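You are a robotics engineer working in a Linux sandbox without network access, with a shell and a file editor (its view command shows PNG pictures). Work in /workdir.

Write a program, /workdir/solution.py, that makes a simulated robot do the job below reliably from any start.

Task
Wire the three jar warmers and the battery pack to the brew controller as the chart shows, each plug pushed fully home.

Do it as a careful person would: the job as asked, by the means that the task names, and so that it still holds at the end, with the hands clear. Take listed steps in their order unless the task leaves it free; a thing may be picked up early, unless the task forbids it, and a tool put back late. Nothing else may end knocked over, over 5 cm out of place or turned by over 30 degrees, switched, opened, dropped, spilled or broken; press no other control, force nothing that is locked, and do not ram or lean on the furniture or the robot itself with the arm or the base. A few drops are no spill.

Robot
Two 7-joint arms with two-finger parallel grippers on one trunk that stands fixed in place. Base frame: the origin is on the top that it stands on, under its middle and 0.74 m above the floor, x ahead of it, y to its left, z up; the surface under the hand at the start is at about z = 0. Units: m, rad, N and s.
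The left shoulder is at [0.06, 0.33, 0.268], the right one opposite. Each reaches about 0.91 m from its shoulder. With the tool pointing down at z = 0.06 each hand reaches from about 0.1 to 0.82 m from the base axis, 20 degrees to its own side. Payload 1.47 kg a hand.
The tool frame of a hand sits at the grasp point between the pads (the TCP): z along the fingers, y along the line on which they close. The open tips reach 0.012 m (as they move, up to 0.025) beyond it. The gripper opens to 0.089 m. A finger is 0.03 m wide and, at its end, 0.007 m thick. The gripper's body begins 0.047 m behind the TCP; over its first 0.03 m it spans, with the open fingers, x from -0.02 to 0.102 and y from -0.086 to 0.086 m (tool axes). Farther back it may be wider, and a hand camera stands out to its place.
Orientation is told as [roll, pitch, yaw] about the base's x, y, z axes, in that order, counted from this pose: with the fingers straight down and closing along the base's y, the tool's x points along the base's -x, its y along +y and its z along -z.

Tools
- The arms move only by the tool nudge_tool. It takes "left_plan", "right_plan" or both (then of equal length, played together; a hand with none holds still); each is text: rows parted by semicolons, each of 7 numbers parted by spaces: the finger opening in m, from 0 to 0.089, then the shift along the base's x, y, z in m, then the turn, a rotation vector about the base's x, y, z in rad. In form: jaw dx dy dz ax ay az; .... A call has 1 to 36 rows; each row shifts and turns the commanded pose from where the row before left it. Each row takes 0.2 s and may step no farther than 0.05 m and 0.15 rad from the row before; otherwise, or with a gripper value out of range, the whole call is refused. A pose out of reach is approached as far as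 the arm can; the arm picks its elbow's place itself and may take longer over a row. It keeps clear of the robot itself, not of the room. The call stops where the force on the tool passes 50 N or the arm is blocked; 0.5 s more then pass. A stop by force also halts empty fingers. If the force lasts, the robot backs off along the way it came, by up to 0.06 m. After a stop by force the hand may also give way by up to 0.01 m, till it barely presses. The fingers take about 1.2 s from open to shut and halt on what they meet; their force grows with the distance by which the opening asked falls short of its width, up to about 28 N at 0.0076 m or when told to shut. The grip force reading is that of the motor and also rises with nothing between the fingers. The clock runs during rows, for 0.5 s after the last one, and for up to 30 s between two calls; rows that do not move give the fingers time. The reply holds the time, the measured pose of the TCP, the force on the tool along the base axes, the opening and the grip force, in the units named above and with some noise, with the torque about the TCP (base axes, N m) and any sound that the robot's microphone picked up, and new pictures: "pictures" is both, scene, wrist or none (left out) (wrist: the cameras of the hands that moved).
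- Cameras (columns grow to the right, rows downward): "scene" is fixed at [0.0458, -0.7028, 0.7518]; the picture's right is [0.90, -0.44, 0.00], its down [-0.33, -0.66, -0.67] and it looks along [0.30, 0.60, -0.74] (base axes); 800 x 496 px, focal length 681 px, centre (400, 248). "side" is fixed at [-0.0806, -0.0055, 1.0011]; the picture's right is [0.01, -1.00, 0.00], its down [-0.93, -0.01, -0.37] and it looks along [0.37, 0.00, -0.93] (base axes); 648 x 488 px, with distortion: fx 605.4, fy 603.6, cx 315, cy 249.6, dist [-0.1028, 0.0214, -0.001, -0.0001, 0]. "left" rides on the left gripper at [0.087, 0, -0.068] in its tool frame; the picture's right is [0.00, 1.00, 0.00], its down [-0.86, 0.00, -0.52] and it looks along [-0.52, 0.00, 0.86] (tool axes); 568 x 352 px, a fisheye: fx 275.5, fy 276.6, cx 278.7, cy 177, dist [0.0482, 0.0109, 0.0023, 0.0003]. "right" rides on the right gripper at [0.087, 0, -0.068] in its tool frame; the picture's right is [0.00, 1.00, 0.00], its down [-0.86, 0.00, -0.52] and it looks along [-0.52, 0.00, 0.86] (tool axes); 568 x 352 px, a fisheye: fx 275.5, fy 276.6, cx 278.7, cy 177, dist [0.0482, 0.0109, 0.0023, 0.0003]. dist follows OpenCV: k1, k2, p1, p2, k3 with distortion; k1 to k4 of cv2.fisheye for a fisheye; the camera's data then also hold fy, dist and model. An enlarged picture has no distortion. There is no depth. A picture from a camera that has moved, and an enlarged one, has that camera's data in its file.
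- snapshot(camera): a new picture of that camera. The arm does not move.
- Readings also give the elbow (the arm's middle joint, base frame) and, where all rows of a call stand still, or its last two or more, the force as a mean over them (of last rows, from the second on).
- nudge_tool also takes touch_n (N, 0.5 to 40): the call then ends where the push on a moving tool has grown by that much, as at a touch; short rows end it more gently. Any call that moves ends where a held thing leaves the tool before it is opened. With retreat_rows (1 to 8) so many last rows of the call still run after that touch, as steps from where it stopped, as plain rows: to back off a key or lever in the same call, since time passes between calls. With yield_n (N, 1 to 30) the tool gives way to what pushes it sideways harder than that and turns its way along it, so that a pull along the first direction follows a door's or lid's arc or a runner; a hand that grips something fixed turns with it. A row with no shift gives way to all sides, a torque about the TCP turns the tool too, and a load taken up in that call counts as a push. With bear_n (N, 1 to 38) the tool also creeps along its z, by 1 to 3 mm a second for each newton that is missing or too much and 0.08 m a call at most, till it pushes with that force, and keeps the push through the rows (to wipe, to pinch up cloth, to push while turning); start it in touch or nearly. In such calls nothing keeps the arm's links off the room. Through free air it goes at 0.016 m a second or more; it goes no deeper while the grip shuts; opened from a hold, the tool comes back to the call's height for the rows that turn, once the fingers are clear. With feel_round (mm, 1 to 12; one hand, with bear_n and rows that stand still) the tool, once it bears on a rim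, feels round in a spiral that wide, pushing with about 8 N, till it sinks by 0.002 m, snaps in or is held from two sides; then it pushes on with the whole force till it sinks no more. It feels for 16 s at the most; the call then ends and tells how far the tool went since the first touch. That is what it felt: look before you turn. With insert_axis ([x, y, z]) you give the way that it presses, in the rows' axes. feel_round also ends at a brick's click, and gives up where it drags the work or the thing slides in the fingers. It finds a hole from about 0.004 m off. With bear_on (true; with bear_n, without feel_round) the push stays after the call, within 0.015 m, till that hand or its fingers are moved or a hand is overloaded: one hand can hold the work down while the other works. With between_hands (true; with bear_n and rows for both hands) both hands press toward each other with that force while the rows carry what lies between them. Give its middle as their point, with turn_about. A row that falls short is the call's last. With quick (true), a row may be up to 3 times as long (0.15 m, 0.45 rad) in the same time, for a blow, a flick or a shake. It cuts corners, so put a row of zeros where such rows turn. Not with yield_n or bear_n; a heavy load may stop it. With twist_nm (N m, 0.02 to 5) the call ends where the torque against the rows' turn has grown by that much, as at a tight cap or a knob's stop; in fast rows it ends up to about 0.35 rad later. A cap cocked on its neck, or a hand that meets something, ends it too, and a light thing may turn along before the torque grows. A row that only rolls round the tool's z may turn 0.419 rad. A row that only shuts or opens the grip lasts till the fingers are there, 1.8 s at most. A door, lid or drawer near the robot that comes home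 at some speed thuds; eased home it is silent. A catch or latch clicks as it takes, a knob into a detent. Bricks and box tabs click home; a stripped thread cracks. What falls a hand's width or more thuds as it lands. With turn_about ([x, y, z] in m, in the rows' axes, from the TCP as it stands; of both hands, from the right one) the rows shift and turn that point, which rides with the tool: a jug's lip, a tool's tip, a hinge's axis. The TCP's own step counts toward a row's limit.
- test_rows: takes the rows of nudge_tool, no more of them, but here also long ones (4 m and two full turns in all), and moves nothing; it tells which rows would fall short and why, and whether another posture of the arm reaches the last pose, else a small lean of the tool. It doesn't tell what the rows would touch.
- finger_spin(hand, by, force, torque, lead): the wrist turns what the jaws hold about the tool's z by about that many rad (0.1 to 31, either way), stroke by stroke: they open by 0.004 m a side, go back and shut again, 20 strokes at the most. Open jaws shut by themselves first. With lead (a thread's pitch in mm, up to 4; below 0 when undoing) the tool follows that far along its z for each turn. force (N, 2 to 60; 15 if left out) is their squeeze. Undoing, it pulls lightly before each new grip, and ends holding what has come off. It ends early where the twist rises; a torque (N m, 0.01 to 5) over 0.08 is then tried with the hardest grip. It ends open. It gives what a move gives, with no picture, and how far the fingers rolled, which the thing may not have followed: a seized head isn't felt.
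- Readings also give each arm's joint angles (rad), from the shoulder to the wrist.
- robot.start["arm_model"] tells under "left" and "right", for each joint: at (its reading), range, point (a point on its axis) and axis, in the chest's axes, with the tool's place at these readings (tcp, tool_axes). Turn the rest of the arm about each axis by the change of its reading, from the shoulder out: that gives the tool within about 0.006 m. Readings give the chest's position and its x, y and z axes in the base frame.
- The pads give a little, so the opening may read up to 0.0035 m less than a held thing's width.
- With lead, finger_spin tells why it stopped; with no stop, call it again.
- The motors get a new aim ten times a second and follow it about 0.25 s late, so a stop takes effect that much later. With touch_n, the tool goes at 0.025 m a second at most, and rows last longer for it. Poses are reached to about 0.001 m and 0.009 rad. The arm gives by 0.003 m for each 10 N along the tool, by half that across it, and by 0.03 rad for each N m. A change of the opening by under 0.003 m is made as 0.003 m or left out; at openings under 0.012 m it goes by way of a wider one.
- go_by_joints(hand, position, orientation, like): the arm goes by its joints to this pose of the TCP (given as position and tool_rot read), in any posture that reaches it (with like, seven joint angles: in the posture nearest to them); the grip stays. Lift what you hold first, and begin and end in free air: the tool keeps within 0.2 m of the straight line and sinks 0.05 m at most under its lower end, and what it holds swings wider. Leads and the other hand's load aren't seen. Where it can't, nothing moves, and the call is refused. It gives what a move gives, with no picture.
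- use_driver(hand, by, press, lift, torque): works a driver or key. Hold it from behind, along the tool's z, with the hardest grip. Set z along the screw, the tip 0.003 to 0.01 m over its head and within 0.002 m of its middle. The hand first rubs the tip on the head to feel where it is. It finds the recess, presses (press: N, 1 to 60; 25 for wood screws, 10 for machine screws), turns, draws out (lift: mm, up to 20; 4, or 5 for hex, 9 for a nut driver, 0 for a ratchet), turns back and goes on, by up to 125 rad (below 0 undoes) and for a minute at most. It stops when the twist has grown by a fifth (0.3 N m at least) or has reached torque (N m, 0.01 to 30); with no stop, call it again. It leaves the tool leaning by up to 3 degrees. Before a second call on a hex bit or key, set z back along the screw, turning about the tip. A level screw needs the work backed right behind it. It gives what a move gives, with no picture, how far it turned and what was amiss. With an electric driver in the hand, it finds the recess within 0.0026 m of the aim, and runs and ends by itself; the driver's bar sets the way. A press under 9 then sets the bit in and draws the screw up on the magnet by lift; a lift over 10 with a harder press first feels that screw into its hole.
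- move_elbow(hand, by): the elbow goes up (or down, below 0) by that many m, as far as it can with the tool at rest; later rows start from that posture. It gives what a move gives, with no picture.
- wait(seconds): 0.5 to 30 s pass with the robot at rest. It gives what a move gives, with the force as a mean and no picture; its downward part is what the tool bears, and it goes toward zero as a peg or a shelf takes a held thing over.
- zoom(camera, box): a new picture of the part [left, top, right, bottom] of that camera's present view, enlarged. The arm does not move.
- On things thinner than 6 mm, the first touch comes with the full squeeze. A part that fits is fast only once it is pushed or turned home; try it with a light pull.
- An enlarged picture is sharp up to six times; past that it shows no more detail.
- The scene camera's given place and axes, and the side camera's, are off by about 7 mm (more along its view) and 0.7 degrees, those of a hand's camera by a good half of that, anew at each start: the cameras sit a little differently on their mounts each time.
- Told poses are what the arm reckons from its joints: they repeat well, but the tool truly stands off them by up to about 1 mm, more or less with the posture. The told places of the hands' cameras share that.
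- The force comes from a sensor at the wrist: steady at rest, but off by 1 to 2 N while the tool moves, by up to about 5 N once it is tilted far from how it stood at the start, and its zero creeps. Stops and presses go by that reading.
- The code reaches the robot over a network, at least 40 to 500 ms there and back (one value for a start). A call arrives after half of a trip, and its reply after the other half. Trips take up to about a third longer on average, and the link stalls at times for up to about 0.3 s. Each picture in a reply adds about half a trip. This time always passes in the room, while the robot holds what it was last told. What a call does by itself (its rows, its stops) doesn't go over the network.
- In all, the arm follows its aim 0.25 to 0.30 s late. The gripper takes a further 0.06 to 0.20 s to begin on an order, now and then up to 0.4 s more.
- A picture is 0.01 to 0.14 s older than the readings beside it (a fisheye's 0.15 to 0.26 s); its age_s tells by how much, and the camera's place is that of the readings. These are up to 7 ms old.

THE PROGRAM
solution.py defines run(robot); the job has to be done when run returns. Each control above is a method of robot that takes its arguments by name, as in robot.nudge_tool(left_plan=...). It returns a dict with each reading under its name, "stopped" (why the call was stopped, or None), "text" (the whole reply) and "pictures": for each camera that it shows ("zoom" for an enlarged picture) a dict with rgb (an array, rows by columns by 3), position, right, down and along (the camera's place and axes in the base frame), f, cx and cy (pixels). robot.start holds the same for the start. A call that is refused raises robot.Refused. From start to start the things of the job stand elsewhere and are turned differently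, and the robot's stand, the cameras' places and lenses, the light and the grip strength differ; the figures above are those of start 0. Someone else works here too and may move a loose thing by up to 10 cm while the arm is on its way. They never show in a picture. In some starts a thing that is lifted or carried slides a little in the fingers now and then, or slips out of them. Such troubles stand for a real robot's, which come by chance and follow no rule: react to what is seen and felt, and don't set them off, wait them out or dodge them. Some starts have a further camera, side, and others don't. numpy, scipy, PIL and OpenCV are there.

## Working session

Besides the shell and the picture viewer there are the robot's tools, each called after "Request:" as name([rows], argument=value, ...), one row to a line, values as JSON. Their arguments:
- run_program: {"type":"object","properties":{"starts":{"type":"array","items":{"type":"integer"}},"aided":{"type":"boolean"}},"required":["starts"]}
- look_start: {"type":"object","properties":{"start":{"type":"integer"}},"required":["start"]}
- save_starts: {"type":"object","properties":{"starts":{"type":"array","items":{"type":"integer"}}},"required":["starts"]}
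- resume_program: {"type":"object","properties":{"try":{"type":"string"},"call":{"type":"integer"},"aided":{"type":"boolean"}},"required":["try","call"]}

Start 0 reads:
t: 0.0
left_position: [0.4052, 0.2237, 0.258]
left_tool_rot: [0.0, -0.002, 0.0]
left_contact_force: [0.0, 0.0, 0.0]
left_wrist_torque: [0.0, 0.0, 0.0]
left_gripper_width: 0.0888
left_finger_force: 0.0
left_joint angles: [1.417, -0.688, -0.892, 2.304, -0.532, 1.346, -2.36]
left_elbow: [0.0761, 0.4951, 0.5149]
right_position: [0.3842, -0.0748, 0.2939]
right_tool_rot: [-0.004, 0.0, 0.003]
right_contact_force: [0.0, 0.0, 0.0]
right_wrist_torque: [0.0, 0.0, 0.0]
right_gripper_width: 0.0888
right_finger_force: 0.0
right_joint angles: [0.74, -0.223, -0.065, 2.087, -0.017, 1.279, -2.463]
right_elbow: [0.0518, -0.3421, 0.5648]
chest position: [0.0001, -0.0001, 0.2682]
chest axes: [[1.0, 0.0004, 0.0], [-0.0004, 1.0, 0.0], [0.0, 0.0, 1.0]]
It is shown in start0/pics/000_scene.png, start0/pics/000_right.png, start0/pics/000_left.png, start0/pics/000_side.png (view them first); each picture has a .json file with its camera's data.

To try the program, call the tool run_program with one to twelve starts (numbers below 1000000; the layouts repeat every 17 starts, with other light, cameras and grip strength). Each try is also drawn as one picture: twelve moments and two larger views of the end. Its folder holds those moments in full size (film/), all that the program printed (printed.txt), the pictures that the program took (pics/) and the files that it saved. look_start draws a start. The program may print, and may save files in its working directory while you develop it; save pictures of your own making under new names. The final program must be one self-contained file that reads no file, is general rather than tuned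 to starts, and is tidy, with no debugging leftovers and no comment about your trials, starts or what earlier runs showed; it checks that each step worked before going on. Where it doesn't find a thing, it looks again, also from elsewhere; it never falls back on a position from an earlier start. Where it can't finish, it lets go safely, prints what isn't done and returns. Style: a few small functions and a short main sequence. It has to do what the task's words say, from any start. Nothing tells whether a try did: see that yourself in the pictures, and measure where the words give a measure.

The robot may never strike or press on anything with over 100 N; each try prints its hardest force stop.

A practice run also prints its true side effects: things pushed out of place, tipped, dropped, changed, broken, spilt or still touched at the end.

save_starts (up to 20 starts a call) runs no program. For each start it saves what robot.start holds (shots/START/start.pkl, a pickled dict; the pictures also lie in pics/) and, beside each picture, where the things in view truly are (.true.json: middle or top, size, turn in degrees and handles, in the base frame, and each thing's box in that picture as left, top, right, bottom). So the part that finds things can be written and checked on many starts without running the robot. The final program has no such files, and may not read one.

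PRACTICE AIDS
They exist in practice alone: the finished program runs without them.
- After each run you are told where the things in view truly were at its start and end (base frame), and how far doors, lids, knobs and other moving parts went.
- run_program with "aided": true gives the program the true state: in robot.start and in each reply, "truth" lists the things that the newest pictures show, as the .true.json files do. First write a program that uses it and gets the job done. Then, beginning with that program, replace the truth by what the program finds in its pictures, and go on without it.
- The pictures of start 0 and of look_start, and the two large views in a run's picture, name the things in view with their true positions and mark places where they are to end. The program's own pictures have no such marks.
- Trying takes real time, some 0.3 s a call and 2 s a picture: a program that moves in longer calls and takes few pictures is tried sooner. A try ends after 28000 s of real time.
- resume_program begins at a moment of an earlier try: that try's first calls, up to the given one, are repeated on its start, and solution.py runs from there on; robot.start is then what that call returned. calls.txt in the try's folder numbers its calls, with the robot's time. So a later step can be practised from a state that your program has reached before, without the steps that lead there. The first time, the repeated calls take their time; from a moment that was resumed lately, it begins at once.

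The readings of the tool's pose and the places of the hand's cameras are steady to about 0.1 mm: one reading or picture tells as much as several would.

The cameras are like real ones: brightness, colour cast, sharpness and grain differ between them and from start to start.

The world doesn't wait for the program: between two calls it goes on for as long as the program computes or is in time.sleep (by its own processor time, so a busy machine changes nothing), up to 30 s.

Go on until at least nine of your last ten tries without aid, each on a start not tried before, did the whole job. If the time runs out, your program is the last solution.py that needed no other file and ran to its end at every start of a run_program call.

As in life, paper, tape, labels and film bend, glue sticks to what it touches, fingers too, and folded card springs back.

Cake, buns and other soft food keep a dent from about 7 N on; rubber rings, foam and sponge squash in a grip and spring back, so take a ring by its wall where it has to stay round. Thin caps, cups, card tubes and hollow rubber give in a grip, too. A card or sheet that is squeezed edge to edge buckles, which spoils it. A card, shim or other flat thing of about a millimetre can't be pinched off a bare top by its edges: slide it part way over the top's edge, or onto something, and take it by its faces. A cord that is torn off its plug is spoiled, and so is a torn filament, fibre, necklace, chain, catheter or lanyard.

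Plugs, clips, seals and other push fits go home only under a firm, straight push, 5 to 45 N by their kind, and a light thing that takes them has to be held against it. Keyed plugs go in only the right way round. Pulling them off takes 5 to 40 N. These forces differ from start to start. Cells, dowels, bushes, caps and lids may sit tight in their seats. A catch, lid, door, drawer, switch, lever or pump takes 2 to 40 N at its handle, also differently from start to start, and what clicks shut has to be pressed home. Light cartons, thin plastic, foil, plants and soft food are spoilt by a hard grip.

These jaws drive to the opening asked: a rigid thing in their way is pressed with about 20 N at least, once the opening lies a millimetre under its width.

```bash
cd /workdir; ls -laR . | head -50; nproc; free -g; python3 -c "import cv2, numpy, scipy; print(cv2.__version__, numpy.__version__, scipy.__version__)"; pip list 2>/dev/null
```

```text
.:
total 16
drwxr-xr-x  4 agent agent 4096 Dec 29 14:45 .
drwxr-xr-x 22 root  root  4096 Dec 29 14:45 ..
drwxr-xr-x  2 agent agent 4096 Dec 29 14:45 pics
drwxr-xr-x  3 agent agent 4096 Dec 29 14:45 start0

./pics:
total 8
drwxr-xr-x 2 agent agent 4096 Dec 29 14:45 .
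drwxr-xr-x 4 agent agent 4096 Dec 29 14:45 ..

./start0:
total 12
drwxr-xr-x 3 agent agent 4096 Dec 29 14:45 .
drwxr-xr-x 4 agent agent 4096 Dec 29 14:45 ..
drwxr-xr-x 2 agent agent 4096 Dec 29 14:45 pics

./start0/pics:
total 1660
drwxr-xr-x 2 agent agent   4096 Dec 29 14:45 .
drwxr-xr-x 3 agent agent   4096 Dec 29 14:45 ..
-rw-r--r-- 1 agent agent    271 Jan  1  1970 000_left.json
-rw-r--r-- 1 agent agent 298419 Jan  1  1970 000_left.png
-rw-r--r-- 1 agent agent    273 Jan  1  1970 000_right.json
-rw-r--r-- 1 agent agent 307946 Jan  1  1970 000_right.png
-rw-r--r-- 1 agent agent    199 Jan  1  1970 000_scene.json
-rw-r--r-- 1 agent agent 612146 Jan  1  1970 000_scene.png
-rw-r--r-- 1 agent agent    279 Jan  1  1970 000_side.json
-rw-r--r-- 1 agent agent 447418 Jan  1  1970 000_side.png
2
               total        used        free      shared  buff/cache   available
Mem:               3           0           3           0           0           3
Swap:              0           0           0
4.12.0 2.3.5 1.16.1
```

View /workdir/start0/pics/000_scene.png

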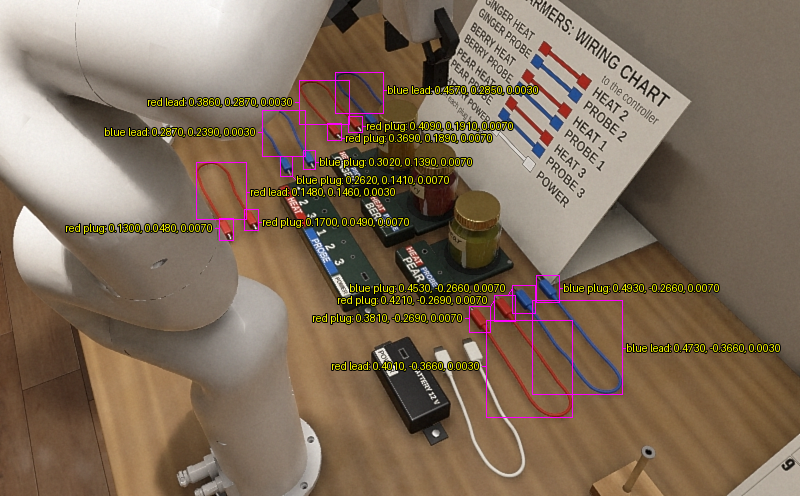

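View /workdir/start0/pics/000_side.png

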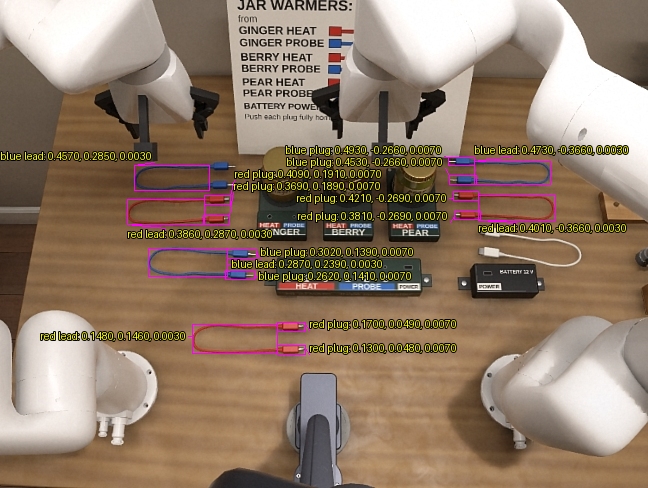

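View /workdir/start0/pics/000_left.png

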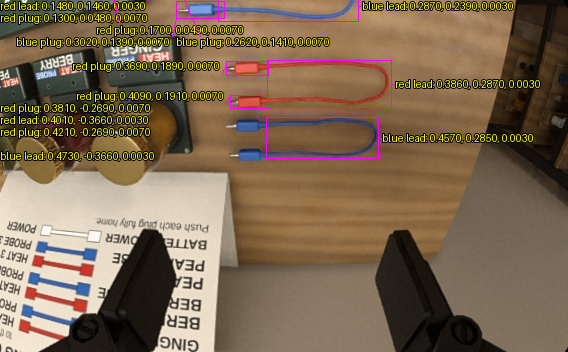

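View /workdir/start0/pics/000_right.png

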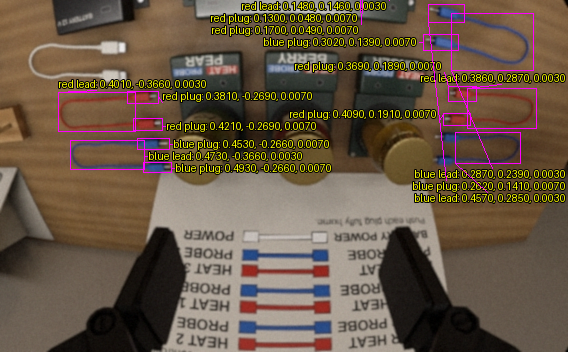

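Request:
save_starts(starts=[0,1,2,3,4,5,6,7,8,9,10,11,12,13,14,15,16])

```text
shots/0: start.pkl, pics/000_scene.true.json, pics/000_right.true.json, pics/000_left.true.json, pics/000_side.true.json
shots/1: start.pkl, pics/000_scene.true.json, pics/000_right.true.json, pics/000_left.true.json, pics/000_side.true.json
shots/2: start.pkl, pics/000_scene.true.json, pics/000_right.true.json, pics/000_left.true.json, pics/000_side.true.json
shots/3: start.pkl, pics/000_scene.true.json, pics/000_right.true.json, pics/000_left.true.json, pics/000_side.true.json
shots/4: start.pkl, pics/000_scene.true.json, pics/000_right.true.json, pics/000_left.true.json, pics/000_side.true.json
shots/5: start.pkl, pics/000_scene.true.json, pics/000_right.true.json, pics/000_left.true.json, pics/000_side.true.json
shots/6: start.pkl, pics/000_scene.true.json, pics/000_right.true.json, pics/000_left.true.json, pics/000_side.true.json
shots/7: start.pkl, pics/000_scene.true.json, pics/000_right.true.json, pics/000_left.true.json, pics/000_side.true.json
shots/8: start.pkl, pics/000_scene.true.json, pics/000_right.true.json, pics/000_left.true.json, pics/000_side.true.json
shots/9: start.pkl, pics/000_scene.true.json, pics/000_right.true.json, pics/000_left.true.json, pics/000_side.true.json
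shots/10: start.pkl, pics/000_scene.true.json, pics/000_right.true.json, pics/000_left.true.json, pics/000_side.true.json
shots/11: start.pkl, pics/000_scene.true.json, pics/000_right.true.json, pics/000_left.true.json, pics/000_side.true.json
shots/12: start.pkl, pics/000_scene.true.json, pics/000_right.true.json, pics/000_left.true.json, pics/000_side.true.json
shots/13: start.pkl, pics/000_scene.true.json, pics/000_right.true.json, pics/000_left.true.json, pics/000_side.true.json
shots/14: start.pkl, pics/000_scene.true.json, pics/000_right.true.json, pics/000_left.true.json, pics/000_side.true.json
shots/15: start.pkl, pics/000_scene.true.json, pics/000_right.true.json, pics/000_left.true.json, pics/000_side.true.json
shots/16: start.pkl, pics/000_scene.true.json, pics/000_right.true.json, pics/000_left.true.json, pics/000_side.true.json
```

```bash
cd /workdir; ls -la shots/0 shots/0/pics; cat shots/0/pics/000_side.true.json; python3 -c "
import pickle
d=pickle.load(open('shots/0/start.pkl','rb'))
for k,v in d.items():
    if k=='pictures':
        for c,p in v.items(): print(c,{a:(b if a!='rgb' else b.shape) for a,b in p.items()})
    else: print(k,':',v)
"
```

```text
shots/0:
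total 3280
drwxr-xr-x  3 agent agent    4096 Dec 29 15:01 .
drwxr-xr-x 19 agent agent    4096 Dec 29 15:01 ..
drwxr-xr-x  2 agent agent    4096 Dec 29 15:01 pics
-rw-r--r--  1 agent agent 3344086 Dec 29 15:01 start.pkl

shots/0/pics:
total 1660
drwxr-xr-x 2 agent agent   4096 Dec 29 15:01 .
drwxr-xr-x 3 agent agent   4096 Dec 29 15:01 ..
-rw-r--r-- 1 agent agent    271 Jan  1  1970 000_left.json
-rw-r--r-- 1 agent agent 291437 Jan  1  1970 000_left.png
-rw-r--r-- 1 agent agent   2900 Jan  1  1970 000_left.true.json
-rw-r--r-- 1 agent agent    273 Jan  1  1970 000_right.json
-rw-r--r-- 1 agent agent 294401 Jan  1  1970 000_right.png
-rw-r--r-- 1 agent agent   2954 Jan  1  1970 000_right.true.json
-rw-r--r-- 1 agent agent    199 Jan  1  1970 000_scene.json
-rw-r--r-- 1 agent agent 620702 Jan  1  1970 000_scene.png
-rw-r--r-- 1 agent agent   2963 Jan  1  1970 000_scene.true.json
-rw-r--r-- 1 agent agent    279 Jan  1  1970 000_side.json
-rw-r--r-- 1 agent agent 444980 Jan  1  1970 000_side.png
-rw-r--r-- 1 agent agent   2965 Jan  1  1970 000_side.true.json
{"time_s": 0.0, "things": [{"name": "red lead", "centre": [0.148, 0.146, 0.003], "corners": [[0.134, 0.21, 0.002], [0.129, 0.069, 0.007], [0.169, 0.07, 0.007], [0.161, 0.208, 0.002]], "top_z": 0.007, "box": [192, 324, 277, 353]}, {"name": "red plug", "centre": [0.13, 0.048, 0.007], "size": [0.013, 0.013, 0.046], "yaw": -178.0, "tilt": 90, "foot_top_z": [0.0, 0.013], "box": [277, 345, 305, 354]}, {"name": "red plug", "centre": [0.17, 0.049, 0.007], "size": [0.013, 0.013, 0.046], "yaw": -178.0, "tilt": 90, "foot_top_z": [0.0, 0.013], "box": [277, 322, 305, 331]}, {"name": "red lead", "centre": [0.401, -0.366, 0.003], "corners": [[0.381, -0.29, 0.007], [0.386, -0.428, 0.002], [0.416, -0.428, 0.002], [0.421, -0.29, 0.007]], "top_z":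 0.007, "box": [478, 195, 555, 220]}, {"name": "red plug", "centre": [0.381, -0.269, 0.007], "size": [0.013, 0.013, 0.046], "yaw": -180.0, "tilt": 90, "foot_top_z": [0.0, 0.013], "box": [454, 211, 480, 219]}, {"name": "red plug", "centre": [0.421, -0.269, 0.007], "size": [0.013, 0.013, 0.046], "yaw": -180.0, "tilt": 90, "foot_top_z": [0.0, 0.013], "box": [453, 191, 478, 200]}, {"name": "red lead", "centre": [0.386, 0.287, 0.003], "corners": [[0.371, 0.351, 0.002], [0.368, 0.21, 0.007], [0.408, 0.212, 0.007], [0.398, 0.35, 0.002]], "top_z": 0.007, "box": [127, 199, 204, 224]}, {"name": "red plug", "centre": [0.369, 0.189, 0.007], "size": [0.013, 0.013, 0.046], "yaw": -178.0, "tilt": 90, "foot_top_z": [0.0, 0.013], "box": [203, 215, 229, 224]}, {"name": "red plug", "centre": [0.409, 0.191, 0.007], "size": [0.013, 0.013, 0.046], "yaw": -178.0, "tilt": 90, "foot_top_z": [0.0, 0.013], "box": [204, 195, 230, 204]}, {"name": "blue lead", "centre": [0.473, -0.366, 0.003], "corners": [[0.453, -0.29, 0.007], [0.458, -0.428, 0.002], [0.491, -0.43, 0.002], [0.493, -0.29, 0.007]], "top_z": 0.007, "box": [474, 161, 550, 184]}, {"name": "blue plug", "centre": [0.453, -0.266, 0.007], "size": [0.013, 0.013, 0.051], "yaw": -180.0, "tilt": 90, "foot_top_z": [0.0, 0.013], "box": [449, 175, 476, 184]}, {"name": "blue plug", "centre": [0.493, -0.266, 0.007], "size": [0.013, 0.013, 0.051], "yaw": -180.0, "tilt": 90, "foot_top_z": [0.0, 0.013], "box": [448, 157, 474, 165]}, {"name": "blue lead", "centre": [0.287, 0.239, 0.003], "corners": [[0.263, 0.164, 0.007], [0.303, 0.162, 0.007], [0.302, 0.298, 0.002], [0.275, 0.301, 0.002]], "top_z": 0.007, "box": [148, 248, 227, 276]}, {"name": "blue plug", "centre": [0.262, 0.141, 0.007], "size": [0.013, 0.013, 0.051], "yaw": 177.0, "tilt": 90, "foot_top_z":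 [0.0, 0.013], "box": [225, 270, 254, 279]}, {"name": "blue plug", "centre": [0.302, 0.139, 0.007], "size": [0.013, 0.013, 0.051], "yaw": 177.0, "tilt": 90, "foot_top_z": [0.0, 0.013], "box": [227, 249, 256, 258]}, {"name": "blue lead", "centre": [0.457, 0.285, 0.003], "corners": [[0.441, 0.346, 0.002], [0.439, 0.209, 0.007], [0.479, 0.209, 0.007], [0.469, 0.345, 0.002]], "top_z": 0.007, "box": [134, 165, 209, 190]}]}stopped : None
text : t: 0.0
left_position: [0.4052, 0.2237, 0.258]
left_tool_rot: [0.0, -0.002, 0.0]
left_contact_force: [0.0, 0.0, 0.0]
left_wrist_torque: [0.0, 0.0, 0.0]
left_gripper_width: 0.0888
left_finger_force: 0.0
left_joint angles: [1.417, -0.688, -0.892, 2.304, -0.532, 1.346, -2.36]
left_elbow: [0.0761, 0.4951, 0.5149]
right_position: [0.3842, -0.0748, 0.2939]
right_tool_rot: [-0.004, 0.0, 0.003]
right_contact_force: [0.0, 0.0, 0.0]
right_wrist_torque: [0.0, 0.0, 0.0]
right_gripper_width: 0.0888
right_finger_force: 0.0
right_joint angles: [0.74, -0.223, -0.065, 2.087, -0.017, 1.279, -2.463]
right_elbow: [0.0518, -0.3421, 0.5648]
chest position: [0.0001, -0.0001, 0.2682]
chest axes: [[1.0, 0.0004, 0.0], [-0.0004, 1.0, 0.0], [0.0, 0.0, 1.0]]
t : 0.0
left_position : [0.4052, 0.2237, 0.258]
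left_tool_rot : [0.0, -0.002, 0.0]
left_contact_force : [0.0, 0.0, 0.0]
left_wrist_torque : [0.0, 0.0, 0.0]
left_gripper_width : 0.0888
left_finger_force : 0.0
left_joint angles : [1.417, -0.688, -0.892, 2.304, -0.532, 1.346, -2.36]
left_elbow : [0.0761, 0.4951, 0.5149]
right_position : [0.3842, -0.0748, 0.2939]
right_tool_rot : [-0.004, 0.0, 0.003]
right_contact_force : [0.0, 0.0, 0.0]
right_wrist_torque : [0.0, 0.0, 0.0]
right_gripper_width : 0.0888
right_finger_force : 0.0
right_joint angles : [0.74, -0.223, -0.065, 2.087, -0.017, 1.279, -2.463]
right_elbow : [0.0518, -0.3421, 0.5648]
chest position : [0.0001, -0.0001, 0.2682]
chest axes : [[1.0, 0.0004, 0.0], [-0.0004, 1.0, 0.0], [0.0, 0.0, 1.0]]
scene {'position': array([ 0.0458, -0.7028,  0.7518]), 'right': array([ 0.8956, -0.4448,  0.    ]), 'down': array([-0.3297, -0.6638, -0.6713]), 'along': array([ 0.2986,  0.6013, -0.7412]), 'f': 681.4, 'cx': 400.0, 'cy': 248.0, 'age_s': 0.024, 'rgb': (496, 800, 3)}
right {'position': array([ 0.2964, -0.0746,  0.3606]), 'right': array([-0.0026,  1.    , -0.0043]), 'down': array([0.8562, 0.0044, 0.5167]), 'along': array([ 0.5167, -0.0024, -0.8561]), 'f': 275.5, 'cx': 278.7, 'cy': 177.0, 'fy': 276.6, 'dist': array([0.0482, 0.0109, 0.0023, 0.0003]), 'model': 'fisheye', 'age_s': 0.216, 'rgb': (352, 568, 3)}
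left {'position': array([0.319 , 0.2226, 0.3255]), 'right': array([ 0.0013,  1.    , -0.0015]), 'down': array([ 8.553e-01, -3.000e-04,  5.181e-01]), 'along': array([ 0.5181, -0.0019, -0.8553]), 'f': 275.5, 'cx': 278.7, 'cy': 177.0, 'fy': 276.6, 'dist': array([0.0482, 0.0109, 0.0023, 0.0003]), 'model': 'fisheye', 'age_s': 0.227, 'rgb': (352, 568, 3)}
side {'position': array([-0.0806, -0.0055,  1.0011]), 'right': array([ 0.0112, -0.9999,  0.    ]), 'down': array([-0.9301, -0.0104, -0.3671]), 'along': array([ 0.3671,  0.0041, -0.9302]), 'f': 605.4, 'cx': 315.0, 'cy': 249.6, 'fy': 603.6, 'dist': array([-1.028e-01,  2.140e-02, -1.000e-03, -1.000e-04,  0.000e+00]), 'model': 'radial', 'age_s': 0.037, 'rgb': (488, 648, 3)}
arm_model : {'left': {'at': [1.41668, -0.68801, -0.89239, 2.30436, -0.53302, 1.34652, -2.36056], 'range': [[-3.05433, 3.05433], [-2.02458, 2.05949], [-3.05433, 3.05433], [-0.05236, 3.15905], [-3.05433, 3.05433], [-1.65806, 3.10669], [-3.05433, 3.05433]], 'point': [[0.06, 0.33, 0.0], [0.06, 0.33, 0.0], [0.0314, 0.5138, 0.2264], [0.0757, 0.495, 0.2473], [0.3509, 0.2771, 0.2367], [0.3509, 0.2771, 0.2367], [0.405, 0.2235, 0.1398]], 'axis': [[0.0, 0.0, -1.0], [0.9881, 0.1535, 0.0], [0.0975, -0.6274, -0.7725], [0.5277, 0.6907, -0.4944], [-0.692, 0.6871, 0.2213], [0.7048, 0.7094, 0.0014], [-0.0018, -0.0001, 1.0]], 'slides': [False, False, False, False, False, False, False], 'tcp': [0.4053, 0.2236, -0.01], 'tool_axes': [[-1.0, 0.001, -0.0018], [0.001, 1.0, 0.0001], [0.0018, 0.0001, -1.0]]}, 'right': {'at': [0.73985, -0.2241, -0.0651, 2.08689, -0.01763, 1.2795, -2.46283], 'range': [[-3.05433, 3.05433], [-2.02458, 2.05949], [-3.05433, 3.05433], [-0.05236, 3.15905], [-3.05433, 3.05433], [-1.65806, 3.10669], [-3.05433, 3.05433]], 'point': [[0.06, -0.33, 0.0], [0.06, -0.33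, 0.0], [0.0119, -0.3739, 0.2857], [0.052, -0.342, 0.2974], [0.3249, -0.1224, 0.2728], [0.3249, -0.1224, 0.2728], [0.384, -0.0748, 0.1757]], 'axis': [[0.0, 0.0, 1.0], [-0.6741, 0.7386, 0.0], [-0.1641, -0.1498, 0.975], [-0.6259, 0.7798, 0.0144], [0.7441, 0.6026, -0.2884], [-0.6299, 0.7767, -0.0024], [0.0006, -0.0027, -1.0]], 'slides': [False, False, False, False, False, False, False], 'tcp': [0.3841, -0.0752, 0.0259], 'tool_axes': [[-1.0, -0.0027, -0.0006], [-0.0027, 1.0, -0.0027], [0.0006, -0.0027, -1.0]]}}
```

```bash
cd /workdir; mkdir -p dev/v; python3 -c "
import cv2,numpy as np
for cam in ['side','scene']:
  for g in range(3):
    ims=[]
    for s in range(g*6,g*6+6):
        im=cv2.imread(f'shots/{min(s,16)}/pics/000_{cam}.png')
        cv2.putText(im,str(s),(5,30),0,1,(0,255,255),2)
        ims.append(im)
    if cam=='side': m=np.vstack([np.hstack(ims[:3]),np.hstack(ims[3:])])
    else: m=np.vstack([np.hstack(ims[:2]),np.hstack(ims[2:4]),np.hstack(ims[4:])])
    cv2.imwrite(f'dev/v/{cam}{g}.jpg',m,[1,92])
"
```

```text
(no output)
```

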